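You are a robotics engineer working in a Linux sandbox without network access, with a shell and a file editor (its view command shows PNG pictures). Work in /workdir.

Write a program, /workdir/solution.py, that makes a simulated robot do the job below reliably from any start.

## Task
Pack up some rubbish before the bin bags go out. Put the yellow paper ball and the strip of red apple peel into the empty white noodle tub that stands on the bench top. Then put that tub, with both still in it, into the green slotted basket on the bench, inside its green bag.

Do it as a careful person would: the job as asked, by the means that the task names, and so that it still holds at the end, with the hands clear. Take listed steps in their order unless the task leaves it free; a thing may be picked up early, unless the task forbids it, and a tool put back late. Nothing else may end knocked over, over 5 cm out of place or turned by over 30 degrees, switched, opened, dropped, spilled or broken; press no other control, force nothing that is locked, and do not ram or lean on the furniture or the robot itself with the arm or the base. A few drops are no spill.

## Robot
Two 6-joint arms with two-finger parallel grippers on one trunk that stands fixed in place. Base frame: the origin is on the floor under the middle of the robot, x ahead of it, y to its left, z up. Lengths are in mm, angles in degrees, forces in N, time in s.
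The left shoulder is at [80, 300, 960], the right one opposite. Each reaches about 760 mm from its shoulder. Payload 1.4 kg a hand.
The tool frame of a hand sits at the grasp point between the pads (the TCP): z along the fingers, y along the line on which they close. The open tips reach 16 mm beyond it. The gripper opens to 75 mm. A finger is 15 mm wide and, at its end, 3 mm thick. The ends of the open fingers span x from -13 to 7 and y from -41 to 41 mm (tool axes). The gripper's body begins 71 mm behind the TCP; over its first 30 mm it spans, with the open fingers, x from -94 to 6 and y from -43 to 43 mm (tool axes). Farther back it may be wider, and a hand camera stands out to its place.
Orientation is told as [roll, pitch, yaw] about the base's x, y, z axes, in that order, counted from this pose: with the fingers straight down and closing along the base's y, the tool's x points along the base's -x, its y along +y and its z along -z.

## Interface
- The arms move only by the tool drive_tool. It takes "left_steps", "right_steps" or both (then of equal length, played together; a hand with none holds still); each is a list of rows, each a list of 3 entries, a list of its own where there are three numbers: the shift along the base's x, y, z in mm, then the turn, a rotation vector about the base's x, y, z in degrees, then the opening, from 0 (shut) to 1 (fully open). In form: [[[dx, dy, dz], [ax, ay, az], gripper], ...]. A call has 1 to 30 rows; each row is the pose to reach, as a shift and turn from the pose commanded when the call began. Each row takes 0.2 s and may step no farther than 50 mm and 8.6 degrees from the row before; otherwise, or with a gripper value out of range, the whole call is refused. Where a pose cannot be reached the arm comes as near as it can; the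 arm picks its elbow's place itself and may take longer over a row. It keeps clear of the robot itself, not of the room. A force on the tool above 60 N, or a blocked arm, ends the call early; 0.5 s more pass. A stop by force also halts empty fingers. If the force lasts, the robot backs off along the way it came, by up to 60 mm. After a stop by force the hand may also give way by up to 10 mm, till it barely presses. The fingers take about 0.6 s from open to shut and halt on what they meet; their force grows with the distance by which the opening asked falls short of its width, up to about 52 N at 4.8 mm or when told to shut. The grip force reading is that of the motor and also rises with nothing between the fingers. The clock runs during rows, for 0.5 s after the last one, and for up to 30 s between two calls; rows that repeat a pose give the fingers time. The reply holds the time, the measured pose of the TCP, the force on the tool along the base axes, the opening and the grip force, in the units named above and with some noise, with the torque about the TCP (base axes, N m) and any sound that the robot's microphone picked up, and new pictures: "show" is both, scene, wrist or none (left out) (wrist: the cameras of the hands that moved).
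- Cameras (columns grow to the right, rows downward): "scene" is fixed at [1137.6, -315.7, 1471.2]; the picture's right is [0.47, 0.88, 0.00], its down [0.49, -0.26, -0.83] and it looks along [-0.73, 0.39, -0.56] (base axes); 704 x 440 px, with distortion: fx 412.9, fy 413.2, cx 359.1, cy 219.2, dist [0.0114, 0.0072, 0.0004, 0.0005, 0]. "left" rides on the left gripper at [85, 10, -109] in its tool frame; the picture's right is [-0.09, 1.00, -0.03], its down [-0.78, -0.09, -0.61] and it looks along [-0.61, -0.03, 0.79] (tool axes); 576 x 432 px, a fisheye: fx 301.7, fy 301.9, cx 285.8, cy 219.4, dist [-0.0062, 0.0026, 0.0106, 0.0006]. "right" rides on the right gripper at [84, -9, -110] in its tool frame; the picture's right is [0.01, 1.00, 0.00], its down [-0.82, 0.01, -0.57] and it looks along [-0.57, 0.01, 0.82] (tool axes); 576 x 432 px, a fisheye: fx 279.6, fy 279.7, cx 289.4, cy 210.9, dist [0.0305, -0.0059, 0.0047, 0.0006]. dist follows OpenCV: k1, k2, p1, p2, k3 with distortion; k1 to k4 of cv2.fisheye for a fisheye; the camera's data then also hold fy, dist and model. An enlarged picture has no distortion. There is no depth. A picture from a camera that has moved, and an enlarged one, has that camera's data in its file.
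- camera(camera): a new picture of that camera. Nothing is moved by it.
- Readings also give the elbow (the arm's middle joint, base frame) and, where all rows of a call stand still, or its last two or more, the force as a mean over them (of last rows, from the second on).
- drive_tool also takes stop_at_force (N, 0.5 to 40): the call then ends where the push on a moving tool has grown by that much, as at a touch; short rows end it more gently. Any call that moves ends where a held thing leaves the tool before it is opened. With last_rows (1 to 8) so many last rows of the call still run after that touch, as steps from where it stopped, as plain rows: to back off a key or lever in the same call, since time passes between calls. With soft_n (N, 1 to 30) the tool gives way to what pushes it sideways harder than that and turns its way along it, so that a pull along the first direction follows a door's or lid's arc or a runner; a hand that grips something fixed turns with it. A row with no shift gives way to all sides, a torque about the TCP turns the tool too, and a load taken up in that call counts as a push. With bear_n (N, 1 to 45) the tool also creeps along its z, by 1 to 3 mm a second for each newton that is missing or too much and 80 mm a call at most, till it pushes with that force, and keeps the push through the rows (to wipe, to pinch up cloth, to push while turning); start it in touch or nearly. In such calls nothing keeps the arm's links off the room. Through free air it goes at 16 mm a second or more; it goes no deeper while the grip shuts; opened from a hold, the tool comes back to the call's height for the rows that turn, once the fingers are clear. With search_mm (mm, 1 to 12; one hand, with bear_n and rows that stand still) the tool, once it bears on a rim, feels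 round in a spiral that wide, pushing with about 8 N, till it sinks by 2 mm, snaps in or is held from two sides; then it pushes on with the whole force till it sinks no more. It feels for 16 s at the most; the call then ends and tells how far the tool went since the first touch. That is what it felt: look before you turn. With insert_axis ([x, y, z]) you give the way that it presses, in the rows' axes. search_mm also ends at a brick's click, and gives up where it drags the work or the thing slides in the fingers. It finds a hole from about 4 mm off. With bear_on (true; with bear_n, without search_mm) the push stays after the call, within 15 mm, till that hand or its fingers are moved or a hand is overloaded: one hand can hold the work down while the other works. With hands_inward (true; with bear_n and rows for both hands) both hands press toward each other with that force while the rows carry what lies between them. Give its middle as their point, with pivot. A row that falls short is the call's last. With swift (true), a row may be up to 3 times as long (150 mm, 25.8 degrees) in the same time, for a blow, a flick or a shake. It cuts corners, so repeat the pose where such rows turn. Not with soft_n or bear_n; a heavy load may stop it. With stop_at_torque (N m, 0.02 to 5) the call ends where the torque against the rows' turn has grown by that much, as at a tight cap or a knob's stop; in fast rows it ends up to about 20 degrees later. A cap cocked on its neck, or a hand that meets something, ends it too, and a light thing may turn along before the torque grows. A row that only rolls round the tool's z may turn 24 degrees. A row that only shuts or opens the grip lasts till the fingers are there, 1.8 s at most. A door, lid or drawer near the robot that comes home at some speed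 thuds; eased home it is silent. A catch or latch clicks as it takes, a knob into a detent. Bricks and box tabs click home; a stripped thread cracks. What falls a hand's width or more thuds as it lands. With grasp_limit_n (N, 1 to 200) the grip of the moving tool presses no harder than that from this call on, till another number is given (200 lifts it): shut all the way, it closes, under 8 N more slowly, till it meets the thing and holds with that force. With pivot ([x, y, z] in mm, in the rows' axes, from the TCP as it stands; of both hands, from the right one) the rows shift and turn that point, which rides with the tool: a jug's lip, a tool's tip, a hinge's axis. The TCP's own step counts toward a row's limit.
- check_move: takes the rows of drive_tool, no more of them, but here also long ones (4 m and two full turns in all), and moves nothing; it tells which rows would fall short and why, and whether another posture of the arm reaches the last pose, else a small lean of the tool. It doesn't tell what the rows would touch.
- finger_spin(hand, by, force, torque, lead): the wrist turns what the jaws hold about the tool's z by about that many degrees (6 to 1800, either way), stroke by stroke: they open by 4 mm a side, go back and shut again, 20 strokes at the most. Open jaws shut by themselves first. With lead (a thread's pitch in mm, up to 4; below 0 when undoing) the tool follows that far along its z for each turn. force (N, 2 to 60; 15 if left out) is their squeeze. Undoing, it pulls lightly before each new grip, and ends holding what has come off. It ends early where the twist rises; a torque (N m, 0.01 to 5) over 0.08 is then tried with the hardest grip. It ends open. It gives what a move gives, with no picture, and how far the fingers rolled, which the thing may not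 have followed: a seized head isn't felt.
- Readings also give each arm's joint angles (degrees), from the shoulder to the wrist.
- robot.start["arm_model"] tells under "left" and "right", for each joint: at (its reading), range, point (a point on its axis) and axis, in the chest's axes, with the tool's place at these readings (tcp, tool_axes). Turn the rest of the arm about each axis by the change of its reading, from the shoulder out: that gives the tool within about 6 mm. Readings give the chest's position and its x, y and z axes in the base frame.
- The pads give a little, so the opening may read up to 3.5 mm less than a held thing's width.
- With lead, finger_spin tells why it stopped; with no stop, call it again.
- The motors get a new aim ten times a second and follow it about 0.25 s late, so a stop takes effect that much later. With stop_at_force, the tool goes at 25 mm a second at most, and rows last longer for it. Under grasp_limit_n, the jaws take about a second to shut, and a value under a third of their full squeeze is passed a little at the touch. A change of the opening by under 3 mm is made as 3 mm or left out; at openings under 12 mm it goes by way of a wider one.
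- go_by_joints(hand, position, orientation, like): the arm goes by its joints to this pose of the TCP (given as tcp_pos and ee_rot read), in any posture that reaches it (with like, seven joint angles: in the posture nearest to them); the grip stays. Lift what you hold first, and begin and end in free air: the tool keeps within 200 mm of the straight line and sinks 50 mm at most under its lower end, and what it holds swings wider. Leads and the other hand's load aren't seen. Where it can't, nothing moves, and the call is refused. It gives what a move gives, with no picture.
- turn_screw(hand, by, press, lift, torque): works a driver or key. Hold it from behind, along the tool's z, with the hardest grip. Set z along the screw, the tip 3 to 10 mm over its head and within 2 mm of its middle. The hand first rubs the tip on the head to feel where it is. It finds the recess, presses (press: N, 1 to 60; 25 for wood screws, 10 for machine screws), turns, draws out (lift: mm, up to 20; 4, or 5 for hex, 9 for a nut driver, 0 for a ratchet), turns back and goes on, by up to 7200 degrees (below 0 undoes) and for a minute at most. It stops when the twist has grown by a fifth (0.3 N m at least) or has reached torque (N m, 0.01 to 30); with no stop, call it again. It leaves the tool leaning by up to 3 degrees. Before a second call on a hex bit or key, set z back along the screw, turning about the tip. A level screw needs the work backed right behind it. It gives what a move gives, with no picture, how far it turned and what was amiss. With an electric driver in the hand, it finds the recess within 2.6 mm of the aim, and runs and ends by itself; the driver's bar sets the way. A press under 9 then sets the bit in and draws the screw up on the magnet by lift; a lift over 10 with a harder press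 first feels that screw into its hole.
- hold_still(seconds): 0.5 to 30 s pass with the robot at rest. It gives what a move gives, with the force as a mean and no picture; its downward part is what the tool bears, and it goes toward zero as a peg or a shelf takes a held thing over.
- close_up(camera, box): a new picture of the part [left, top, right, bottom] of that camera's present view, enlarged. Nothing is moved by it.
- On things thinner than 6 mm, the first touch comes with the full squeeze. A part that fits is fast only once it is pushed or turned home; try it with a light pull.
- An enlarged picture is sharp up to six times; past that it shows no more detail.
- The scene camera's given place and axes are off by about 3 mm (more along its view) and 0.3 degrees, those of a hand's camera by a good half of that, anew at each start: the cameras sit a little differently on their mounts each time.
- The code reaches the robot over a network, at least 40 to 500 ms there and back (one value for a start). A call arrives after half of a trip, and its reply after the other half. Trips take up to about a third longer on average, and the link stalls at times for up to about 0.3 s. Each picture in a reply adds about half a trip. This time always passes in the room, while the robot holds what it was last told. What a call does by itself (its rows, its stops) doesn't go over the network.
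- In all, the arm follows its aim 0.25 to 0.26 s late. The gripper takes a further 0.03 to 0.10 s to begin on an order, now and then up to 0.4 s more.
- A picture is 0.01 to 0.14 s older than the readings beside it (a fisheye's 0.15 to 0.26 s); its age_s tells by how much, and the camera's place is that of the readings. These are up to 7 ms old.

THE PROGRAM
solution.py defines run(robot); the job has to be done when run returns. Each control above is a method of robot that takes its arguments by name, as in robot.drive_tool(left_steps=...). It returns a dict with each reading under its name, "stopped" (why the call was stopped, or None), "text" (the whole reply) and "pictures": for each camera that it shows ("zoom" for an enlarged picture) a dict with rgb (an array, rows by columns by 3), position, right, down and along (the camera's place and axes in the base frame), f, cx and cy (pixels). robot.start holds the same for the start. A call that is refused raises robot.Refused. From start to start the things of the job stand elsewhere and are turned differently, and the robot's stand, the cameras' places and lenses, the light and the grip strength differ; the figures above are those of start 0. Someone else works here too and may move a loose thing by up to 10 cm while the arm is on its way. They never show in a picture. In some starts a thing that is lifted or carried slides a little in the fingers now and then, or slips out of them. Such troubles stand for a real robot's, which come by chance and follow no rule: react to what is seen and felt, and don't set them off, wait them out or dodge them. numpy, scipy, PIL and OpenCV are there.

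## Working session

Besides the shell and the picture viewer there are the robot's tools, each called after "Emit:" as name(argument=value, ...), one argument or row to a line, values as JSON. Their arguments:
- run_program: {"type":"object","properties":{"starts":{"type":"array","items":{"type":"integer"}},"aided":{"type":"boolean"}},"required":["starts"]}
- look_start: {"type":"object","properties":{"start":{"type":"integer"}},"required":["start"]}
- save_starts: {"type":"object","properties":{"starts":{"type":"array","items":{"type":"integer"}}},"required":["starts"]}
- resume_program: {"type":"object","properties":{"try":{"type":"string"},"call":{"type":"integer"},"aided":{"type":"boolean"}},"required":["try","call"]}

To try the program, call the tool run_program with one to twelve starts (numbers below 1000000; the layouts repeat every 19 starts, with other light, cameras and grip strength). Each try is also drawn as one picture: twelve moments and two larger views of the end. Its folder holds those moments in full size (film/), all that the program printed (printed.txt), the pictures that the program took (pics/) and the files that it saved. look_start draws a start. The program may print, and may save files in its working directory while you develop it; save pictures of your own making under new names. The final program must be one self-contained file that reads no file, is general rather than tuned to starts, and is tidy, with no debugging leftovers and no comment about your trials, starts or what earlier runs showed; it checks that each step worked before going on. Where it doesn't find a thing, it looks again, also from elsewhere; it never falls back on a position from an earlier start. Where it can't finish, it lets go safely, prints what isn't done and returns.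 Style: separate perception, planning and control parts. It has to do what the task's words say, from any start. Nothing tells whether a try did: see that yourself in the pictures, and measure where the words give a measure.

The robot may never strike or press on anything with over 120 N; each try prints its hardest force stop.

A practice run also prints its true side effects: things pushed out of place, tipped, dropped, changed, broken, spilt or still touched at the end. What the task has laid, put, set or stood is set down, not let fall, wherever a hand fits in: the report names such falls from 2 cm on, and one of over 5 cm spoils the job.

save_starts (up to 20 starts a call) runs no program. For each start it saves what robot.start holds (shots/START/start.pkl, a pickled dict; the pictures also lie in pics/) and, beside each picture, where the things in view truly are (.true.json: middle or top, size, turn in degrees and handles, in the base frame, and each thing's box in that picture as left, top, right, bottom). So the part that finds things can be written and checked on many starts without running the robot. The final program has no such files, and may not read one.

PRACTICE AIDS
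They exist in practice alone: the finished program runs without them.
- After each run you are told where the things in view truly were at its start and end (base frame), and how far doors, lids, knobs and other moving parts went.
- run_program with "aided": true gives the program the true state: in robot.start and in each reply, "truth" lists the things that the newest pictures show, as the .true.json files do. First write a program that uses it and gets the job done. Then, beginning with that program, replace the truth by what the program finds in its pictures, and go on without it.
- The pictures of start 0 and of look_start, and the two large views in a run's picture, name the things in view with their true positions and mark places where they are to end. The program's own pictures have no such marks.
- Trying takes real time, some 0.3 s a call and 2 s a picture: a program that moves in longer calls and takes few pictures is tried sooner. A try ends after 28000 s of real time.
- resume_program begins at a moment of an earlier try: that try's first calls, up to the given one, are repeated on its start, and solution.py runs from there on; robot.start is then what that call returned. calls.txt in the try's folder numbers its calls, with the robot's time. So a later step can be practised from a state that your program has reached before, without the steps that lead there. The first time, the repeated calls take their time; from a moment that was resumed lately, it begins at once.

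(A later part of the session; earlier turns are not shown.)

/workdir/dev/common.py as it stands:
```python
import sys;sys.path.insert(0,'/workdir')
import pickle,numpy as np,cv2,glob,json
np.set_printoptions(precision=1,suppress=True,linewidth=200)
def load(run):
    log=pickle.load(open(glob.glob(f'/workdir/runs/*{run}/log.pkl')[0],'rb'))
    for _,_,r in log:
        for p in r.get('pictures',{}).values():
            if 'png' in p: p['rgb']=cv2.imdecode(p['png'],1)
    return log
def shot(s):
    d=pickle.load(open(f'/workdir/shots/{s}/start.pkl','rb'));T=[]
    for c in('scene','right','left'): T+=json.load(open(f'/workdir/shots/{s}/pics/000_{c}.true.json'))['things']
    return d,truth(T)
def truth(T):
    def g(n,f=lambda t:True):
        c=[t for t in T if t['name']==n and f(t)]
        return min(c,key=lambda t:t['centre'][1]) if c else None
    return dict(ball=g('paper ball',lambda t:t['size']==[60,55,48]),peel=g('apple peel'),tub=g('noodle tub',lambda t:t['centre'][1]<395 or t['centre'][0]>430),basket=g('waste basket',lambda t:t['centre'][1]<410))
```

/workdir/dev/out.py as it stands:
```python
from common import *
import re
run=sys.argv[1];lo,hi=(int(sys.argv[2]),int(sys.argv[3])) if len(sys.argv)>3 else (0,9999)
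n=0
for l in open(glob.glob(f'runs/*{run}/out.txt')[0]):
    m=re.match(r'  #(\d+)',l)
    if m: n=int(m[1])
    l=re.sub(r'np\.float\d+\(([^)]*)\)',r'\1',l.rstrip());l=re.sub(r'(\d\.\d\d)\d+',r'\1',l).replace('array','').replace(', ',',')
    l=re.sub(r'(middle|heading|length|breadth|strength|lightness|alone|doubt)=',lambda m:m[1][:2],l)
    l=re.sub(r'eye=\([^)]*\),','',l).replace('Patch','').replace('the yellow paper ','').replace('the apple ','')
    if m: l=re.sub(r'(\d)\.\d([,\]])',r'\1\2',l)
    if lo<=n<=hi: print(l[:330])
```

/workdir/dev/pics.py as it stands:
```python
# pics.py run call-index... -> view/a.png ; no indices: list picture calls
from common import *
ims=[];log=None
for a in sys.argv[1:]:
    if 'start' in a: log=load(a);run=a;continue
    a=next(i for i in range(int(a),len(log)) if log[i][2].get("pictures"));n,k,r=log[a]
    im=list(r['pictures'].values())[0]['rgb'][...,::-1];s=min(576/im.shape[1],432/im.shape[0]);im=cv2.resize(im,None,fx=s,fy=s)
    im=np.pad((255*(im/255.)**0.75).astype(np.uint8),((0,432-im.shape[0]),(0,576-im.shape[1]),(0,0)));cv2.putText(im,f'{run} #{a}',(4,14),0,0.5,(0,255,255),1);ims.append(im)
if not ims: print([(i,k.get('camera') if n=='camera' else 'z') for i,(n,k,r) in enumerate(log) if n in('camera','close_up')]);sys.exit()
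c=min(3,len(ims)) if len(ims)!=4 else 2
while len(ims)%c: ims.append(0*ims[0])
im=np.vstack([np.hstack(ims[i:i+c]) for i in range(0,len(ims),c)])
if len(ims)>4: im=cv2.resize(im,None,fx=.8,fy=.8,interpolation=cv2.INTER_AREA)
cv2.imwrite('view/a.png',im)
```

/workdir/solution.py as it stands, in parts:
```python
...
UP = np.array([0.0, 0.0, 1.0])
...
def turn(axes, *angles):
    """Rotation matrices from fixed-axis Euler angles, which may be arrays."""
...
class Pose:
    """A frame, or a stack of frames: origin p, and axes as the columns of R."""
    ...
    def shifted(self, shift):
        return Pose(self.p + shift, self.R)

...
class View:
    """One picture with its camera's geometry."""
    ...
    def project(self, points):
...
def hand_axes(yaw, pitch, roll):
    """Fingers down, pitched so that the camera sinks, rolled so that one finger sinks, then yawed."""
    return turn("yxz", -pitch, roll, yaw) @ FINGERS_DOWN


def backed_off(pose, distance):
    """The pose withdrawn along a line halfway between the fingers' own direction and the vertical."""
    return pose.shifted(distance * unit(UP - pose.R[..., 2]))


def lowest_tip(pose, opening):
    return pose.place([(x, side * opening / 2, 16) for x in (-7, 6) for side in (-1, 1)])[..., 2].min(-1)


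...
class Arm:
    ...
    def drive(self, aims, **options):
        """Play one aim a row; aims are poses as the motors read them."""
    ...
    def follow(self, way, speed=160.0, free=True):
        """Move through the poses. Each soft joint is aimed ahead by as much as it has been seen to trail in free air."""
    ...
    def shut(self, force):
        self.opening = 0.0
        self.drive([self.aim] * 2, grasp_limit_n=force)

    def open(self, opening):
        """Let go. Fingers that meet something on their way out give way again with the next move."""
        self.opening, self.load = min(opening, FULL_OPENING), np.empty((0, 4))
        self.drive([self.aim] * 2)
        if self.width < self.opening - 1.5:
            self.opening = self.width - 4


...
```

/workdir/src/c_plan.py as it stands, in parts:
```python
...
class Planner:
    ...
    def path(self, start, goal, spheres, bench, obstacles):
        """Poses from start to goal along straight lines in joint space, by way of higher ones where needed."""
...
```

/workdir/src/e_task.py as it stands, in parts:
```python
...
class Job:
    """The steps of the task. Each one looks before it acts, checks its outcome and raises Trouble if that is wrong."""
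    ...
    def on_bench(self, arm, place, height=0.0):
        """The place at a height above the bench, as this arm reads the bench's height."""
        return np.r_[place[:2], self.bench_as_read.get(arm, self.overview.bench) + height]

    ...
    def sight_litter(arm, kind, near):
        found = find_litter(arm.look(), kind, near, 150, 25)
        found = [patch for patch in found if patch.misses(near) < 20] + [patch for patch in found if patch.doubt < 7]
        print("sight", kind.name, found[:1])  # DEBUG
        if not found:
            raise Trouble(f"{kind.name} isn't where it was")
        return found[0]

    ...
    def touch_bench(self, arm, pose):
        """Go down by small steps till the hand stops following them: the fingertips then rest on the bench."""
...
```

```bash
cd /workdir; python dev/out.py 013_start73 108 150; python dev/pics.py 013_start73 117 119 124
```

```text
  #108 t157.5 r n3 d[-1,0,-7] p[562,-227,768] r[0,-10,-5] F[1,1,4] w38.1 g0.0
touch 8 0.63 [-0.2  0.6  0.2]
sight peel [(mi([ 564.3,-227.7, 758.3]),he175.24,le34.86,br10.52,hue=65.44,st0.21,li-0.72,al0.83,unevenness=0.27,do10.53)]
in tool [-0.7 -0.1 10.3]
  #110 t158.9 r n2 d[0,0,-12] p[562,-227,767] r[0,-10,-5] F[-4,0,9] w38.1 g0.0
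  #111 t161.9 r n2 d[0,0,0] p[563,-230,767] r[-0,-10,-5] F[-3,0,8] w11.7 g9.6
  #112 t163.9 r n6 d[-2,3,118] p[557,-228,839] r[0,-10,-5] F[-0,-0,-0] w0.0 g4.4 stopped in row 6 (right hand): the held thing left the tool; the commanded pose is now the measured one
TROUBLE the right arm was stopped: stopped in row 6 (right hand): the held thing left the tool; the commanded pose is now the measured one
  #113 t166.2 r n8 d[0,0,0] p[557,-228,840] r[0,-10,-5] F[0,-0,0] w0.0 g4.2
  #114 t167.5 r n2 d[0,0,0] p[556,-228,840] r[0,-10,-5] F[-5,-0,-1] w18.0 g0.0
  #115 t169.1 r n5 d[1,0,68] p[557,-228,901] r[1,-14,-5] F[10,1,1] w18.0 g0.1
TRUE 56/f5x12
grasp [ 585.  -252.   758.5] [ 9.4 13.1 -0.3] 1.62
  #117 t171.3 r n6 d[12,-29,-47] p[570,-254,866] r[-0,-13,14] F[-7,-0,0] w38.1 g0.0
sight peel [(mi([ 578.2,-256.7, 758.5]),he-159.37,le33.53,br6.61,hue=17.54,st0.42,li-1.23,al1.0,unevenness=0.07,do0.00)]
in tool [ 17.9  -3.7 107. ]
grasp [ 578.2 -256.7  758.5] [13.7 11.8 -0.3] 1.57
  #119 t173.7 r n7 d[-2,-3,-56] p[569,-259,813] r[-0,-12,18] F[6,1,0] w38.1 g0.0
sight peel [(mi([ 576.6,-256.7, 758.5]),he-160.53,le32.24,br6.99,hue=18.17,st0.39,li-1.18,al0.95,unevenness=0.05,do0.01)]
in tool [ 3.8  0.3 55.5]
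grasp [ 577.3 -256.6  758.3] [14.1 11.6 -0.3] 1.32
  #121 t176.1 r n7 d[3,2,-41] p[573,-257,772] r[-0,-11,18] F[-5,-1,1] w38.1 g0.0
  #122 t177.3 r n3 d[-0,-0,-6] p[574,-257,768] r[-0,-11,19] F[1,-0,1] w38.1 g0.0
touch 2 3.81 [1.  0.4 0.4]
  #123 t178.5 r n3 d[-0,-1,-6] p[574,-257,768] r[-0,-11,18] F[6,1,5] w38.1 g0.0
touch 8 0.41 [1.1 0.1 0.1]
sight peel [(mi([ 574.2,-257.3, 758.3]),he-162.34,le29.76,br6.58,hue=17.50,st0.41,li-1.50,al0.79,unevenness=0.21,do0.00)]
in tool [ 0.8  0.5 10.2]
  #125 t179.9 r n2 d[0,0,-12] p[574,-258,767] r[-0,-11,18] F[3,0,8] w37.9 g0.1
  #126 t183.1 r n2 d[0,0,0] p[576,-257,767] r[-0,-12,19] F[-6,0,7] w9.0 g18.8
  #127 t184.5 r n7 d[-0,-3,117] p[573,-259,790] r[-0,-12,19] F[-1,0,1] w0.0 g13.7 stopped in row 4 (right hand): the held thing left the tool; the commanded pose is now the measured one
TROUBLE the right arm was stopped: stopped in row 4 (right hand): the held thing left the tool; the commanded pose is now the measured one
  #128 t186.8 r n8 d[0,0,0] p[573,-259,790] r[-0,-12,19] F[-0,0,1] w0.0 g14.3
  #129 t188.0 r n2 d[0,0,0] p[571,-259,789] r[-0,-11,19] F[-7,-0,0] w15.0 g0.0
  #130 t190.2 r n8 d[-0,0,118] p[568,-259,894] r[-1,-16,19] F[8,0,1] w15.0 g0.0
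TRUE 56/f10x0
grasp [ 587.  -255.   758.3] [ 4.8 13.4 -0.2] 1.57
  #132 t192.1 r n4 d[-4,1,-48] p[567,-258,858] r[0,-12,9] F[-8,-0,-2] w38.1 g0.0
sight peel [(mi([ 580.9,-258.6, 758.3]),he-167.01,le35.58,br7.22,hue=20.02,st0.38,li-1.19,al1.0,unevenness=0.07,do0.08)]
in tool [  8.6  -3.  100.5]
grasp [ 580.9 -258.6  758.3] [ 7.2 12.3 -0.2] 1.34
  #134 t194.2 r n6 d[3,-3,-52] p[570,-260,811] r[-0,-11,11] F[-7,-1,0] w38.1 g0.1
sight peel [(mi([ 578.4,-259.1, 758.3]),he-165.63,le32.26,br7.06,hue=16.93,st0.38,li-1.20,al0.95,unevenness=0.05,do0.06)]
in tool [ 2.5 -0.1 53.9]
grasp [ 579.5 -258.9  757.9] [ 8.9 12.  -0.2] 1.28
  #136 t196.9 r n7 d[3,1,-41] p[575,-260,770] r[-0,-11,13] F[-0,0,2] w38.1 g0.1
  #137 t198.1 r n3 d[1,1,-3] p[575,-260,768] r[-0,-11,13] F[0,0,4] w38.1 g0.0
touch 2 2.82 [ 0.  -0.3  0.7]
  #138 t199.3 r n3 d[1,1,-4] p[575,-259,768] r[-0,-11,13] F[2,-0,4] w38.1 g0.1
touch 8 0.72 [0.  0.  0.7]
sight peel [(mi([ 576.9,-258.8, 757.9]),he-166.95,le30.71,br6.55,hue=17.38,st0.38,li-1.50,al0.79,unevenness=0.19,do0.04)]
in tool [-0.1  0.4 10.3]
  #140 t202.5 r n2 d[0,0,0] p[577,-259,768] r[-0,-12,13] F[-3,0,3] w8.8 g10.2
  #141 t204.3 r n6 d[-5,-2,98] p[568,-259,807] r[0,-11,13] F[-0,-0,0] w0.0 g0.1 stopped in row 4 (right hand): the held thing left the tool; the commanded pose is now the measured one
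TROUBLE the right arm was stopped: stopped in row 4 (right hand): the held thing left the tool; the commanded pose is now the measured one
  #142 t206.5 r n8 d[0,0,0] p[568,-259,807] r[0,-11,13] F[-0,0,0] w0.0 g0.1
  #143 t207.8 r n2 d[0,0,0] p[568,-259,807] r[0,-11,13] F[-0,-0,-0] w15.0 g0.0
  #144 t209.8 r n7 d[2,0,102] p[570,-259,901] r[-1,-17,13] F[0,0,-1] w15.0 g0.0
TRUE 56/f5x0
grasp [ 592.  -257.   758.7] [ 1.  14.3 -0. ] 1.78
  #146 t211.7 r n4 d[5,-0,-45] p[574,-258,869] r[0,-14,5] F[-8,-0,-0] w38.1 g0.1
sight peel [(mi([ 585.3,-260.5, 758.7]),he-170.51,le34.69,br7.10,hue=18.84,st0.38,li-1.19,al1.0,unevenness=0.07,do0.05)]
in tool [ 17.2  -3.3 109.7]
grasp [ 585.3 -260.5  758.7] [ 3.8 13.1 -0. ] 1.50
  #148 t214.0 r n7 d[2,-3,-55] p[577,-262,817] r[-0,-13,8] F[-2,0,1] w38.1 g0.0
sight peel [(mi([ 582.8,-260.7, 758.7]),he-169.90,le32.39,br7.09,hue=17.98,st0.39,li-1.20,al0.91,unevenness=0.04,do0.00)]
in tool [ 7.9  1.1 59.3]
grasp [ 583.8 -260.6  758.4] [ 5.  12.8 -0. ] 1.39
  #150 t216.6 r n8 d[3,1,-42] p[580,-262,773] r[-0,-13,9] F[-12,-0,2] w38.1 g0.0
```

View /workdir/view/a.png

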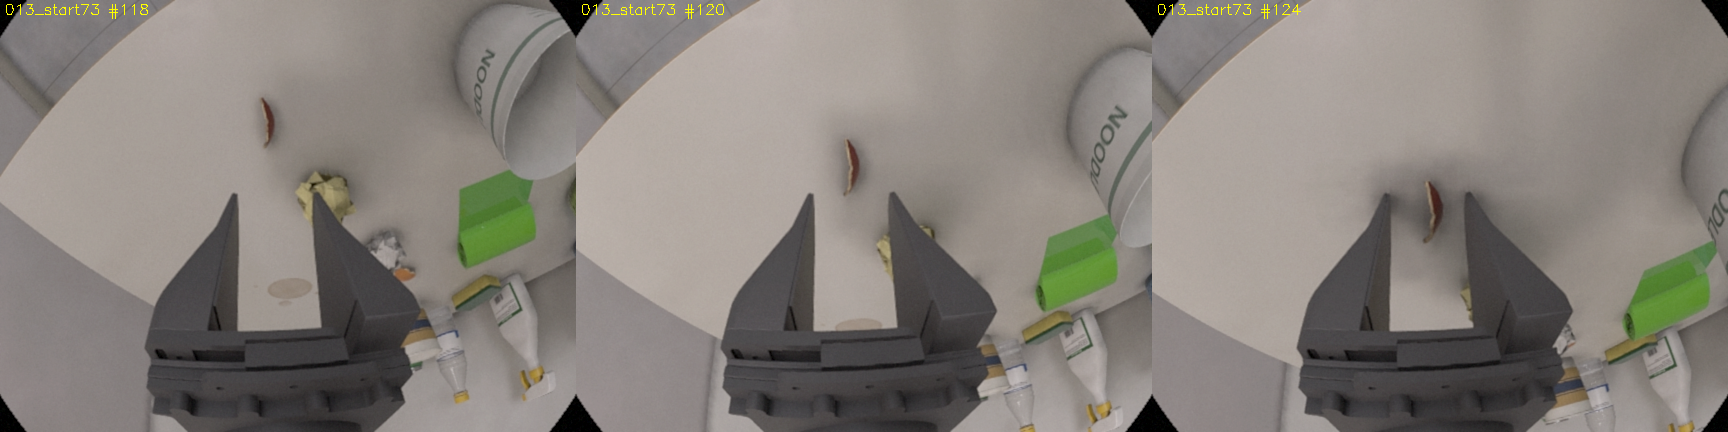

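```bash
cd /workdir; sed -n 136,145p runs/013_start73/calls.txt | cut -c1-200; python - <<'X'
import sys; sys.path.insert(0,'dev')
from common import *
log=load('013_start73')
for i in range(115,240):
    n,k,r=log[i]
    t=truth(r.get('truth',[]))['peel']
    if n=='drive_tool' and (r['right_gripper_width']<14): print(i,r['right_tcp_pos'],r['right_gripper_width'],r['right_grip_force'],t and (t['centre'],t['tilt'],t['yaw']), (r['stopped'] or '')[:18])
print(t or truth(log[118][2]['truth'])['peel'])
X
```

```text
136 196.9 s drive_tool
137 198.1 s drive_tool
138 199.3 s drive_tool
139 199.4 s camera
140 202.5 s drive_tool
141 204.3 s drive_tool
142 206.5 s drive_tool
143 207.8 s drive_tool
144 209.8 s drive_tool
145 209.9 s camera
126 [576.5, -257.9, 767.7] 9.0 18.8 ([586.0, -255.0, 756.0], 56, 12.0) 
127 [573.4, -259.7, 790.3] 0.0 13.7 ([587.0, -255.0, 756.0], 56, 10.0) stopped in row 4 (
128 [573.3, -259.7, 790.3] 0.0 14.3 ([587.0, -255.0, 756.0], 56, 10.0) 
140 [577.5, -259.9, 768.7] 8.8 10.2 ([590.0, -258.0, 756.0], 56, 5.0) 
141 [568.3, -259.9, 807.5] 0.0 0.1 ([592.0, -257.0, 756.0], 56, 6.0) stopped in row 4 (
142 [568.3, -259.9, 807.6] 0.0 0.1 ([592.0, -257.0, 756.0], 56, 6.0) 
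154 [587.3, -263.9, 780.2] 0.0 0.0 ([595.0, -262.0, 756.0], 56, 1.0) stopped in row 2 (
155 [588.5, -264.4, 897.4] 0.0 0.1 ([595.0, -262.0, 756.0], 56, 1.0) 
166 [587.8, -268.5, 779.1] 0.0 11.6 ([599.0, -267.0, 756.0], 56, 0.0) stopped in row 2 (
167 [590.6, -268.5, 902.8] 0.0 11.4 ([599.0, -267.0, 756.0], 56, 0.0) 
178 [592.4, -271.4, 767.8] 10.2 5.3 ([603.0, -271.0, 756.0], 56, -4.0) 
179 [585.6, -270.7, 822.3] 0.0 41.3 ([599.0, -271.0, 756.0], 56, -6.0) stopped in row 4 (
180 [585.7, -271.4, 822.0] 0.0 40.6 ([599.0, -271.0, 756.0], 56, -6.0) 
192 [586.8, -274.3, 769.2] 8.3 13.3 ([599.0, -275.0, 756.0], 57, -9.0) 
193 [581.9, -272.4, 806.4] 0.0 0.1 ([600.0, -275.0, 756.0], 56, -11.0) stopped in row 4 (
194 [581.9, -273.2, 806.1] 0.0 0.0 ([600.0, -275.0, 756.0], 56, -11.0) 
195 [581.9, -273.3, 806.0] 13.9 0.0 ([600.0, -275.0, 756.0], 56, -11.0) 
196 [579.3, -274.5, 898.6] 13.9 0.0 ([600.0, -275.0, 756.0], 56, -11.0) 
206 [588.9, -276.1, 771.3] 7.0 5.4 ([603.0, -277.0, 756.0], 56, -15.0) 
207 [584.8, -275.0, 801.1] 0.0 11.3 ([604.0, -276.0, 756.0], 56, -15.0) stopped in row 3 (
208 [584.8, -275.0, 801.2] 0.0 11.6 ([604.0, -276.0, 756.0], 56, -15.0) 
209 [584.8, -274.9, 801.1] 12.9 0.1 ([604.0, -276.0, 756.0], 56, -15.0) 
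210 [584.0, -275.4, 901.9] 12.9 0.1 ([604.0, -276.0, 756.0], 56, -15.0) 
221 [587.7, -277.6, 772.4] 2.0 7.8 ([607.0, -283.0, 756.0], 56, -20.0) 
222 [583.6, -275.4, 810.5] 0.0 44.5 ([608.0, -283.0, 756.0], 56, -20.0) stopped in row 4 (
223 [583.6, -275.4, 810.6] 0.0 44.2 ([608.0, -283.0, 756.0], 56, -20.0) 
224 [583.2, -275.3, 810.6] 8.0 0.0 ([608.0, -283.0, 756.0], 56, -20.0) 
225 [582.4, -275.3, 899.6] 8.0 0.0 ([608.0, -283.0, 756.0], 56, -20.0) 
236 [595.1, -286.5, 769.9] 6.1 5.0 ([612.0, -293.0, 756.0], 56, -24.0) 
237 [585.7, -284.8, 814.2] 0.0 18.4 ([612.0, -293.0, 756.0], 56, -24.0) stopped in row 4 (Traceback (most recent call last):
  File "<stdin>", line 5, in <module>
IndexError: list index out of range
```

```bash
cd /workdir; cat dev/drop.py; python dev/drop.py 012; python dev/drop.py 013; python - <<'X'
import sys; sys.path.insert(0,'dev')
from common import *
log=load('013_start73')
print(truth(log[118][2]['truth'])['peel']); print(log[139][2].keys())
ims=[]
import solution as S
for i in (118,120,124,139,108):
    r=log[i][2]; v=S.View(r['pictures']['right']); t=truth(r['truth'])['peel']; b=t.get('box'); print(b)
    b=b if not isinstance(b,dict) else b['right']
    if b is None: c=v.project(np.array(t['centre'],float))
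    else: c=np.array([(b[0]+b[2])/2,(b[1]+b[3])/2])
    c=c.astype(int); ims.append(cv2.resize(v.rgb[c[1]-55:c[1]+55,c[0]-55:c[0]+55,::-1],(330,330),interpolation=cv2.INTER_CUBIC))
cv2.imwrite('view/a.png',np.hstack(ims))
X
```

```text
from common import *
import re
for d in sorted(glob.glob(f'runs/{sys.argv[1]}*')):
    print('==',d);s='';log=pickle.load(open(d+'/log.pkl','rb'))
    for l in open(d+'/out.txt'):
        m=re.match(r'  #(\d+) .* w(\S+) g(\S+)',l)
        if m: n=int(m[1]);w=m[2];g=m[3]
        l=re.sub(r'np\.float\d+\(([^)]*)\)',r'\1',l.rstrip())
        if l.startswith('TRUE'): print(s);s=f'#{n} tilt '+l.split()[-1]
        if l.startswith('ZOOM') or l.startswith('sight the'): s+=' d'+''.join(re.findall(r'doubt=(\d+\.\d)',l)[:1] or ['NONE'])
        if l.startswith('touch'): s+=' T'
        if l.startswith('in tool'): it=l[8:]
        if l.startswith('grasp'): gn=re.findall(r'\[[^\]]*\]',l)[1]
        if l.startswith('PICKED'): s+=f' {gn} {it} #{n} w{w} g{g}'
        if l.startswith('CARRIED'): s+=f' OK w{w}'
        if l.startswith('TROUBLE'): s+=f' #{n} '+l[8:90]
    print(s)
== runs/012_start74

#3 tilt 0) d0.0 d0.0 d9.0 T d0.0 [45.2  8.8 -0.9] [ 0.9 -2.8  9.9] #19 w9.7 g11.5 OK w9.7
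#25 tilt 167) d1.0 d1.0 d1.0 T T d1.0 [-9.8 10.6  0.2] [-2.  -0.  10.5] #39 w10.6 g7.6 OK w10.6
#45 tilt 56) d0.0 d0.0 d0.0 T T d0.0 [-28.3   7.6   0.3] [-0.6 -0.9 10. ] #59 w8.7 g20.6 OK w8.7
#65 tilt 47) d0.0 d0.0 d0.0 T T d0.5 #78 the apple peel isn't in the fingers
#82 tilt 47) d0.0 d0.0 d0.0 T T d1.4 [ 3.5 17.  -0.2] [ 5.  -0.2  9.4] #96 w8.5 g34.3 OK w8.5
#102 tilt 56) d2.4 d0.0 d0.0 T T d0.0 [24.4  5.  -0. ] [-0.9 -1.2  9.7] #116 w8.7 g10.2 OK w8.7
#122 tilt 47) d0.0 d0.0 d0.0 T T d0.0 [ 4.9  7.2 -0. ] [1.2 0.1 9.8] #136 w9.2 g12.3 OK w9.2
== runs/012_start80

#3 tilt 0) d0.0 d0.0 d6.7 T T d0.0 [-43.7   6.3   0.2] [-0.9  0.8  9.9] #20 w13.8 g12.0 OK w13.8
#26 tilt 46) dNONE #29 list index out of range
#31 tilt 46) dNONE #34 list index out of range
#36 tilt 46) dNONE #39 list index out of range
#41 tilt 46) dNONE #44 list index out of range
#46 tilt 46) dNONE #49 list index out of range
#51 tilt 46) dNONE #54 list index out of range
== runs/012_start81

#3 tilt 0) d0.0 d0.0 d0.0 T T d0.0 [-107.9    3.4    1.3] [2.8 0.6 9.8] #21 w10.9 g10.2 OK w10.9
#27 tilt 55) d1.1 d0.0 d2.0 T T d3.6 [22.8  5.  -0. ] [-2.4 -0.2  9.7] #41 w8.8 g21.8 OK w8.8
#47 tilt 47) d0.0 d0.0 d0.0 T T T d1.2 #61 the apple peel isn't in the fingers
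#65 tilt 47) d0.0 d0.0 d0.0 T T d2.3 [ 2.9 22.2 -0.4] [ 3.1  1.7 10. ] #79 w6.5 g38.9 OK w6.5
#85 tilt 55) d1.7 d0.0 d8.1 T T d0.0 [43.7  5.   0. ] [-1.4  0.5  9.7] #99 w8.5 g26.5 OK w8.5
#105 tilt 47) d0.0 d0.0 d0.0 T T d1.2 #118 the right arm was stopped: stopped in row 2 (right hand): the held thing left the 
#120 tilt 47) d0.0 d0.0 d9.0 T T d1.5 #133 the right arm was stopped: stopped in row 1 (right hand): the held thing left the 
== runs/012_start82

#3 tilt 0) d0.1 d0.0 d0.0 T T d2.5 T T d1.1 [-45.6  25.3   5.7] [ 1.4 -1.  12.9] #25 w7.4 g9.9 OK w7.4
#31 tilt 166) d1.0 d1.0 d1.8 T T d1.3 [-14.   16.4   0.7] [-1.5  0.3 11.2] #45 w11.6 g7.6 OK w11.4
#51 tilt 47) d0.0 d0.0 d5.7 T T d0.0 [12.9  8.8 -0.2] [-1.4  0.4 10.2] #65 w10.4 g9.4 OK w10.4
#71 tilt 47) d1.6 d0.0 dNONE #78 the apple peel isn't where it was
#81 tilt 47) d2.2 dNONE #86 the apple peel isn't where it was
#89 tilt 47) d2.7 d0.0 dNONE #96 the apple peel isn't where it was
#99 tilt 47) d2.0 d0.0 dNONE #106 the apple peel isn't where it was
== runs/013_start73

#3 tilt 0/f10x0 d0.0 d0.0 T T d0.4 [-118.1   -0.7   -0.7] [1.4 1.1 9.5] #19 w13.8 g7.7 OK w9.5
#24 tilt 167/f5x0 d2.0 d2.0 T T d14.6 #35 the right arm was stopped: stopped in row 4 (right hand): the held thing left the 
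#38 tilt 167/f10x12 d2.0 d2.0 T T d13.4 [ 3.6  5.1 -0. ] [-0.9  0.6  9.6] #50 w10.5 g12.4 OK w10.2
#55 tilt 166/f5x12 d2.0 d2.0 T T d6.9 #67 the right arm was stopped: stopped in row 4 (right hand): the held thing left the 
#70 tilt 166/f10x0 d2.0 d2.0 T T d8.0 [ 0.9 11.  -0. ] [-1.4 -0.1 10.4] #81 w10.5 g8.6 OK w10.4
#86 tilt 167/f5x0 d2.0 d2.0 T T d11.5 #97 the right arm was stopped: stopped in row 4 (right hand): the held thing left the 
#100 tilt 167/f10x12 d2.0 d2.0 T T d10.5 #112 the right arm was stopped: stopped in row 6 (right hand): the held thing left the 
#115 tilt 56/f5x12 d0.0 d0.0 T T d0.0 #127 the right arm was stopped: stopped in row 4 (right hand): the held thing left the 
#130 tilt 56/f10x0 d0.0 d0.0 T T d0.0 #141 the right arm was stopped: stopped in row 4 (right hand): the held thing left the 
#144 tilt 56/f5x0 d0.0 d0.0 T T d0.0 #154 the right arm was stopped: stopped in row 2 (right hand): the held thing left the 
#155 tilt 56/f10x12 d0.0 d0.0 T T d0.9 #166 the right arm was stopped: stopped in row 2 (right hand): the held thing left the 
#167 tilt 56/f5x12 d0.0 d0.3 T T d0.4 #179 the right arm was stopped: stopped in row 4 (right hand): the held thing left the 
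#182 tilt 56/f10x0 d0.0 d0.8 T T d0.1 #193 the right arm was stopped: stopped in row 4 (right hand): the held thing left the 
#196 tilt 56/f5x0 d0.0 d0.7 T T d0.3 #207 the right arm was stopped: stopped in row 3 (right hand): the held thing left the 
#210 tilt 56/f10x12 d0.6 d0.9 T T d0.8 #222 the right arm was stopped: stopped in row 4 (right hand): the held thing left the 
#225 tilt 56/f5x12 d0.2 d1.4 T T d1.4 #237 the right arm was stopped: stopped in row 4 (right hand): the held thing left the 
== runs/013_start81

#3 tilt 0/f10x0 d0.0 d0.0 T T d1.4 [-108.2    3.5    1.3] [1.2 2.3 9.8] #19 w10.9 g11.6 OK w10.5
#24 tilt 47/f5x0 d0.0 d0.0 T T d0.0 #35 the apple peel isn't in the fingers
#38 tilt 47/f10x12 d0.0 d0.0 T T d0.0 [20.9 14.5  1.6] [-3.2  0.5 11.7] #50 w3.7 g6.7 OK w3.7
#55 tilt 55/f5x12 d0.0 d0.0 T T d8.2 #67 the apple peel isn't in the fingers
#70 tilt 55/f10x0 d0.0 d0.0 T T d8.0 [12.8 12.8 -0.4] [-2.9 -1.5 10.9] #81 w7.5 g13.4 OK w7.5
#86 tilt 47/f5x0 d0.0 d4.3 T T d0.0 #97 the apple peel isn't in the fingers
#100 tilt 47/f10x12 d0.0 d0.0 T T d0.0 #112 the right arm was stopped: stopped in row 2 (right hand): the force on the tool pa
#115 tilt 47/f5x12 d0.0 d1.2 T T d3.7 #126 the apple peel isn't in the fingers
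#129 tilt 47/f10x0 d0.0 d0.0 T T d1.9 [24.8 11.9  1.5] [-3.5 -0.2 11.3] #140 w8.2 g17.9 #142 the right arm was stopped: stopped in row 9 (right hand): the held thing left the 
#145 tilt 168/f5x0 d24.0 dNONE #149 the apple peel isn't where it was
#151 tilt 168/f10x12 dNONE #153 the apple peel isn't where it was
#155 tilt 168/f5x12 d15.6 dNONE #159 the apple peel isn't where it was
#161 tilt 168/f10x0 dNONE #163 the apple peel isn't where it was
#165 tilt 168/f5x0 d21.3 dNONE #169 the apple peel isn't where it was
#171 tilt 168/f10x12 dNONE #173 the apple peel isn't where it was
#175 tilt 168/f5x12 dNONE #177 the apple peel isn't where it was
== runs/013_start83

#3 tilt 0/f10x0 d0.0 d0.0 T T d0.8 [23.2 16.  -1.2] [ 2.7  0.1 10.4] #19 w10.8 g13.5 OK w10.8
#24 tilt 54/f5x0 d0.0 d0.0 T T d0.2 [-36.1  14.7   1.8] [ 0.8 -0.9 11. ] #35 w9.6 g17.9 OK w9.6
#40 tilt 54/f10x12 d0.0 d0.0 T T d0.8 [15.5 21.3 -1.1] [4.4 0.9 9.8] #52 w8.6 g18.1 OK w8.6
#57 tilt 54/f5x12 d0.0 d0.0 T T d2.1 [-24.8  22.2   1.9] [ 2.4 -2.5 10.7] #69 w8.9 g22.5 OK w8.6
#74 tilt 45/f10x0 d0.0 d7.2 T T d0.2 [50.3  6.7 -0.4] [-0.9 -1.6  9.8] #85 w11.3 g9.9 OK w11.3
#90 tilt 54/f5x0 d0.0 d0.0 T T d0.0 [81.9  8.4 -6.7] [ 0.2 -2.2 12.2] #101 w9.8 g19.1 OK w9.6
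#106 tilt 54/f10x12 d0.0 d0.0 T T d1.2 [ 0.1 21.5 -0.1] [ 4.2 -0.4  9.4] #118 w7.4 g35.8 OK w7.2
#123 tilt 54/f5x12 d0.0 d0.0 T T d0.0 [20.2 17.3 -1.2] [ 2.8  0.6 10.4] #135 w9.6 g5.9 OK w9.6
#140 tilt 167/f10x0 d2.0 d2.0 T T d9.7 [29.5 27.9 -3.6] [ 2.7  1.1 11.4] #151 w12.2 g12.4 OK w12.2
#156 tilt 54/f5x0 d0.0 d0.0 T T d0.9 [ 9.4 21.  -0.5] [ 4.5 -0.7  9.6] #167 w7.9 g8.4 OK w7.9
#172 tilt 45/f10x12 d0.0 d4.2 T T d1.8 [-6.8 24.4  0.7] [ 3.9 -3.8  9.9] #184 w9.1 g28.8 OK w9.1
#189 tilt 45/f5x12 d0.0 d0.0 T T d0.4 #201 the apple peel isn't in the fingers
#204 tilt 45/f10x0 d0.5 d0.0 T T d0.1 [34.2  5.3 -0. ] [-0.  -0.6  9.6] #215 w11.0 g11.4 OK w11.0
#220 tilt 45/f5x0 d0.0 d0.0 T T d0.2 [-46.9  20.3   4.2] [ 0.4 -3.  12.1] #231 w7.9 g23.5 OK w7.7
#236 tilt 45/f10x12 d0.0 d7.8 T T d2.8 [-14.3  29.    1.5] [ 3.1 -4.2 10.4] #248 w10.1 g10.8 OK w10.1
#253 tilt 45/f5x12 d0.0 d0.0 T T d4.5 T T d3.8 [14.8 18.9 -1. ] [ 2.7  0.7 10.5] #270 w8.4 g7.6 OK w8.2
{'name': 'apple peel', 'centre': [585.0, -252.0, 756.0], 'size': [47.0, 15.0, 11.0], 'yaw': 15.0, 'tilt': 56, 'foot_top_z': [747.0, 765.0]}
dict_keys(['stopped', 'text', 'taken', 'truth', 'pictures'])
None
None
None
NoneTraceback (most recent call last):
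  File "<stdin>", line 8, in <module>
KeyError: 'right'
```

View /workdir/view/a.png

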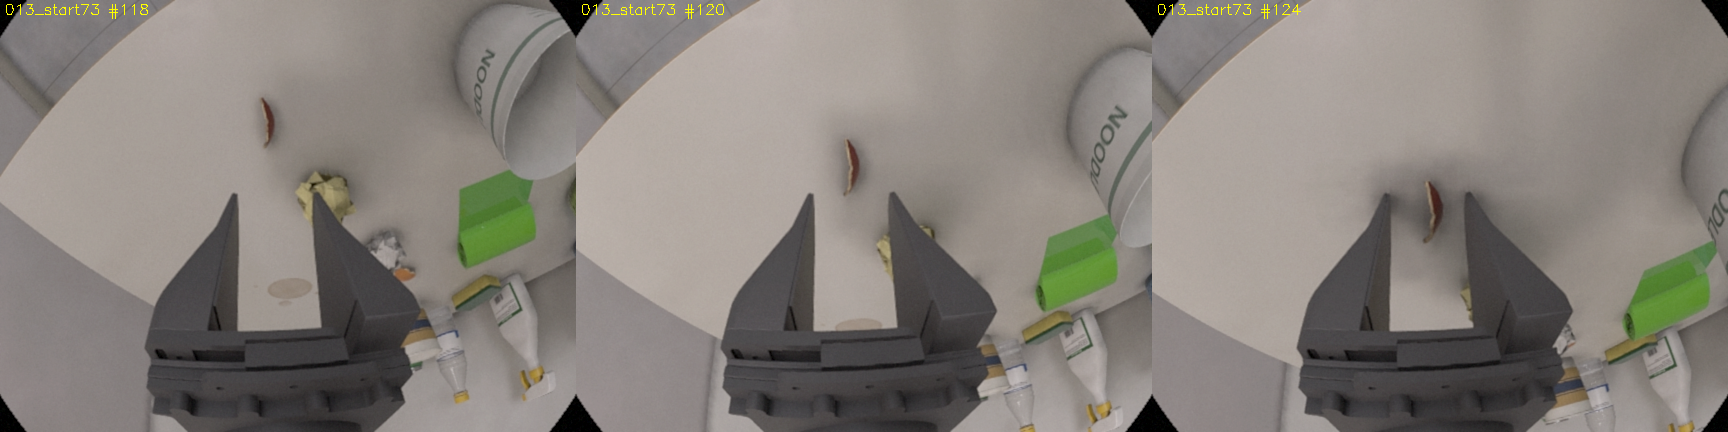

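```bash
cd /workdir; cat > src/x_edge.py <<'X'


def run(robot):
    import pickle
    now = robot.start
    first = pickle.load(open(f'/workdir/runs/{RUN}/log.pkl', 'rb'))[0][2]
    for p in first['pictures'].values(): p['rgb'] = cv2.imdecode(p['png'], 1)
    robot.start = first
    job = Job(robot); arm = job.busy = job.right
    arm.reading = now; arm.aim = arm.read_pose; arm.opening = 20
    job.overview.bench = BENCH
    def true():
        r = robot.camera(camera="right")
        return next((t for t in r["truth"] if t["name"] == "apple peel"), None)
    for askew, pitch, roll, along, force in VARIANTS:
        try:
            arm.follow([backed_off(arm.pose, BENCH + 100 - arm.pose.p[2])], 100)
            t = true(); c = np.r_[t["centre"][:2], BENCH + 7]
            yaw = (t["yaw"] + askew + 90) % 180 - 90
            arm.opening = 38 if abs(askew) < 30 else 62
            def pose_at(c):
                R = hand_axes(yaw, pitch, roll)
                pose = Pose(c + along * turn("z", (t["yaw"] + 90) % 180 - 90)[:, 0] - R @ np.array([-2.0, 0, 11]), R)
                return pose.shifted((job.on_bench(arm, c)[2] - lowest_tip(pose, arm.opening)) * UP)
            for h in (60, 20):
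                arm.follow([backed_off(pose_at(c), h)], 100)
                c = job.sight_litter(arm, Peel, c).middle
            if roll: arm.opening = 24
            job.touch_bench(arm, pose_at(c))
            if roll:
                arm.opening = 15; arm.drive([arm.aim.shifted(-k * UP) for k in (2, 4)])
            arm.shut(force); w = arm.width; t1 = true()
            at = arm.pose; ok = True
            try: arm.follow([backed_off(arm.pose, 50)], 100, free=False)
            except Trouble: ok = False
            t2 = true()
            print("RESULT", (askew, pitch, roll, along, force), "tilt", t["tilt"], t1["tilt"], t2["tilt"], "w", w, arm.width, "up", t2["centre"][2] - t["centre"][2], ok)
            if ok: arm.follow([at.shifted(UP)], 50, free=False)
            arm.open(arm.width + 20)
        except (Trouble, IndexError, TypeError) as e:
            print("TROUBLE", e)
RUN, BENCH = "013_start73", 751.3
VARIANTS = [(0, 0, 0, 0, 10), (0, 0, 0, 0, 25), (0, -8, 0, 0, 10), (0, 3, 18, 0, 10), (0, 3, -18, 0, 10), (0, 3, 0, 12, 10), (0, 3, 0, -12, 10), (90, 3, 0, 0, 10), (45, 3, 0, 0, 10)]
X
cat src/[a-d]_*.py src/e_task.py src/x_edge.py src/x_log.py > solution.py
```

```text
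(no output)
```

Emit:
resume_program(
  try="013_start73",
  call=141,
  aided=true,
)

```text
start 73: the program ran to its end; ended at 402 s after 139 calls; force stops 0; side effects: none; picture: runs/014_start73/film.png
truly, at the start (base frame, mm): paper ball middle [644.0, -186.0, 776.0], turned 74.0 degrees; noodle tub middle [466.0, -79.0, 795.0], turned 40.0 degrees; apple peel middle [517.0, -205.0, 757.0], turned -115.0 degrees; waste basket middle [512.0, 257.0, 857.0], turned 40.0 degrees; black bin's bag middle [343.0, 502.0, 898.0]; black waste bin middle [340.0, 506.0, 872.0], turned 40.0 degrees; green basket's bag middle [510.0, 258.0, 891.0]; black bin's bag drawstring middle [344.0, 504.0, 921.0]; green basket's bag drawstring middle [513.0, 266.0, 893.0]; noodle tub middle [342.0, 498.0, 801.0], turned 80.0 degrees; greasy napkin middle [342.0, 497.0, 792.0], turned 165.0 degrees; waste basket middle [625.0, 510.0, 857.0], turned 40.0 degrees; paper ball middle [718.0, -80.0, 776.0], turned -27.0 degrees; outer folded bag strip middle [654.0, 90.0, 764.0], its own corners [[535.0, 67.0, 752.0], [612.0, -24.0, 752.0], [694.0, 45.0, 753.0], [616.0, 136.0, 753.0]], 37% lying open; bin bag roll middle [670.0, 103.0, 771.0], turned -50.0 degrees; inner folded bag strip middle [670.0, 103.0, 768.0], its own corners [[617.0, 137.0, 753.0], [694.0, 45.0, 753.0], [711.0, 59.0, 753.0], [633.0, 150.0, 753.0]], 15% lying open
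truly, at the end (base frame, mm): paper ball middle [644.0, -186.0, 776.0], turned 74.0 degrees; noodle tub middle [466.0, -79.0, 795.0], turned 40.0 degrees; apple peel middle [622.0, -254.0, 756.0], turned 5.0 degrees; waste basket middle [512.0, 257.0, 857.0], turned 40.0 degrees; paper ball middle [718.0, -80.0, 776.0], turned -27.0 degrees; black bin's bag drawstring middle [344.0, 504.0, 921.0]; black bin's bag middle [343.0, 502.0, 898.0]; green basket's bag drawstring middle [513.0, 267.0, 892.0]; green basket's bag middle [510.0, 258.0, 891.0]; black waste bin middle [340.0, 506.0, 872.0], turned 40.0 degrees; orange peel middle [783.0, 3.0, 759.0], turned 63.0 degrees; outer folded bag strip middle [654.0, 90.0, 764.0], its own corners [[535.0, 67.0, 752.0], [612.0, -24.0, 752.0], [694.0, 45.0, 753.0], [616.0, 136.0, 753.0]], 37% lying open; paper ball middle [926.0, -309.0, 773.0], turned 20.0 degrees; noodle tub middle [342.0, 498.0, 801.0], turned 80.0 degrees; greasy napkin middle [342.0, 497.0, 792.0], turned 165.0 degrees; inner folded bag strip middle [670.0, 103.0, 768.0], its own corners [[617.0, 137.0, 753.0], [694.0, 45.0, 753.0], [711.0, 59.0, 753.0], [633.0, 150.0, 753.0]], 15% lying open
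```

```bash
cd /workdir; grep -E "RESULT|TROUBLE" runs/014_start73/out.txt
```

```text
RESULT (0, 0, 0, 0, 10) tilt 56 56 56 w 0.0 0.0 up 0.0 True
RESULT (0, 0, 0, 0, 25) tilt 56 56 56 w 0.0 0.0 up 0.0 True
RESULT (0, -8, 0, 0, 10) tilt 56 56 56 w 0.0 0.0 up 0.0 True
RESULT (0, 3, 18, 0, 10) tilt 56 56 56 w 0.0 0.0 up 0.0 True
RESULT (0, 3, -18, 0, 10) tilt 56 56 56 w 0.0 0.0 up 0.0 True
RESULT (0, 3, 0, 12, 10) tilt 56 56 56 w 0.0 0.0 up 0.0 True
RESULT (0, 3, 0, -12, 10) tilt 56 56 56 w 0.0 0.0 up 0.0 True
RESULT (90, 3, 0, 0, 10) tilt 56 56 56 w 0.0 0.0 up 0.0 True
RESULT (45, 3, 0, 0, 10) tilt 56 56 56 w 0.3 0.0 up 0.0 True
```

```bash
cd /workdir; python dev/out.py 014_start73 0 32 | cut -c1-200; python dev/pics.py 014_start73 4 6 12
```

```text
  #1 t206.1 r n5 d[-2,-1,52] p[563,-260,849] r[0,-10,13] F[0,-0,-1] w20.1 g0.0
  #3 t208.3 r n6 d[-26,-2,-45] p[539,-262,818] r[-0,0,5] F[-6,0,1] w38.1 g0.0
sight peel [(mi([ 584. ,-257.1, 758.3]),he-169.94,le32.42,br7.07,hue=18.29,st0.37,li-1.22,al0.75,unevenness=0.04,do0.13)]
  #5 t210.2 r n5 d[13,4,-33] p[552,-259,787] r[-0,-1,5] F[0,-0,-0] w38.1 g0.1
sight peel [(mi([ 581.1,-256.5, 758.3]),he-168.93,le30.70,br7.22,hue=20.05,st0.40,li-1.29,al0.66,unevenness=0.06,do0.00)]
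  #7 t212.5 r n7 d[-8,-0,-21] p[545,-259,767] r[-0,0,5] F[-2,-1,1] w38.1 g0.1
  #8 t214.3 r n6 d[2,0,-4] p[545,-260,767] r[0,0,6] F[-0,-0,4] w38.1 g0.2
touch 2 0.60 [-33.3  -3.3   0. ]
  #9 t216.2 r n6 d[-0,1,-6] p[545,-259,767] r[0,0,6] F[-0,0,5] w38.1 g0.1
touch 8 0.0 [-33.3  -2.9  -0.2]
  #10 t219.2 r n2 d[0,0,0] p[547,-259,767] r[0,0,6] F[-2,-0,4] w0.0 g45.0
  #12 t221.0 r n5 d[-4,-0,77] p[540,-260,818] r[0,0,6] F[-0,0,-0] w0.0 g44.3
RESULT (0,0,0,0,10) tilt 56 56 56 w 0.0 0.0 up 0.0 True
  #14 t223.4 r n8 d[-1,0,-67] p[544,-259,767] r[0,0,6] F[-1,-0,3] w0.0 g44.5
  #15 t224.7 r n2 d[0,0,0] p[544,-258,767] r[0,0,6] F[-0,-0,1] w20.1 g0.0
  #16 t226.7 r n7 d[-14,-2,95] p[526,-260,846] r[0,1,6] F[1,0,-1] w20.1 g0.1
  #18 t228.8 r n6 d[17,-2,-37] p[547,-261,823] r[-0,-2,6] F[-2,0,1] w38.1 g0.0
sight peel [(mi([ 581.3,-258. , 758.3]),he-167.59,le30.10,br6.20,hue=17.26,st0.41,li-1.27,al0.87,unevenness=0.06,do0.00)]
  #20 t230.6 r n5 d[-2,1,-40] p[544,-261,783] r[0,0,6] F[-5,0,1] w38.1 g0.1
sight peel [(mi([ 580.4,-257.9, 758.3]),he-170.05,le31.32,br7.57,hue=20.99,st0.37,li-1.25,al0.70,unevenness=0.07,do0.15)]
  #22 t232.8 r n7 d[1,0,-15] p[543,-261,768] r[0,1,6] F[-1,0,1] w38.1 g0.0
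  #23 t234.7 r n6 d[-3,-0,-9] p[543,-260,767] r[0,1,6] F[0,0,3] w38.1 g0.1
touch 2 1.57 [-35.3  -2.6   0.6]
  #24 t236.7 r n7 d[1,-1,-5] p[543,-261,767] r[0,1,6] F[-0,0,5] w38.1 g0.1
touch 8 0.57 [-35.2  -2.9   0.3]
  #25 t239.4 r n2 d[0,0,0] p[544,-261,767] r[0,1,5] F[-3,0,4] w0.0 g44.5
  #27 t241.2 r n5 d[-5,-0,72] p[532,-262,811] r[-0,2,5] F[-0,0,-2] w0.0 g44.5
RESULT (0,0,0,0,25) tilt 56 56 56 w 0.0 0.0 up 0.0 True
  #29 t243.4 r n7 d[-1,0,-62] p[534,-261,767] r[0,3,5] F[-2,-0,2] w0.0 g44.4
  #30 t244.6 r n2 d[0,0,0] p[535,-265,768] r[-0,3,5] F[-0,0,1] w20.1 g0.1
  #31 t246.7 r n7 d[-16,-1,93] p[517,-264,846] r[0,3,5] F[6,-0,-1] w20.1 g0.1
```

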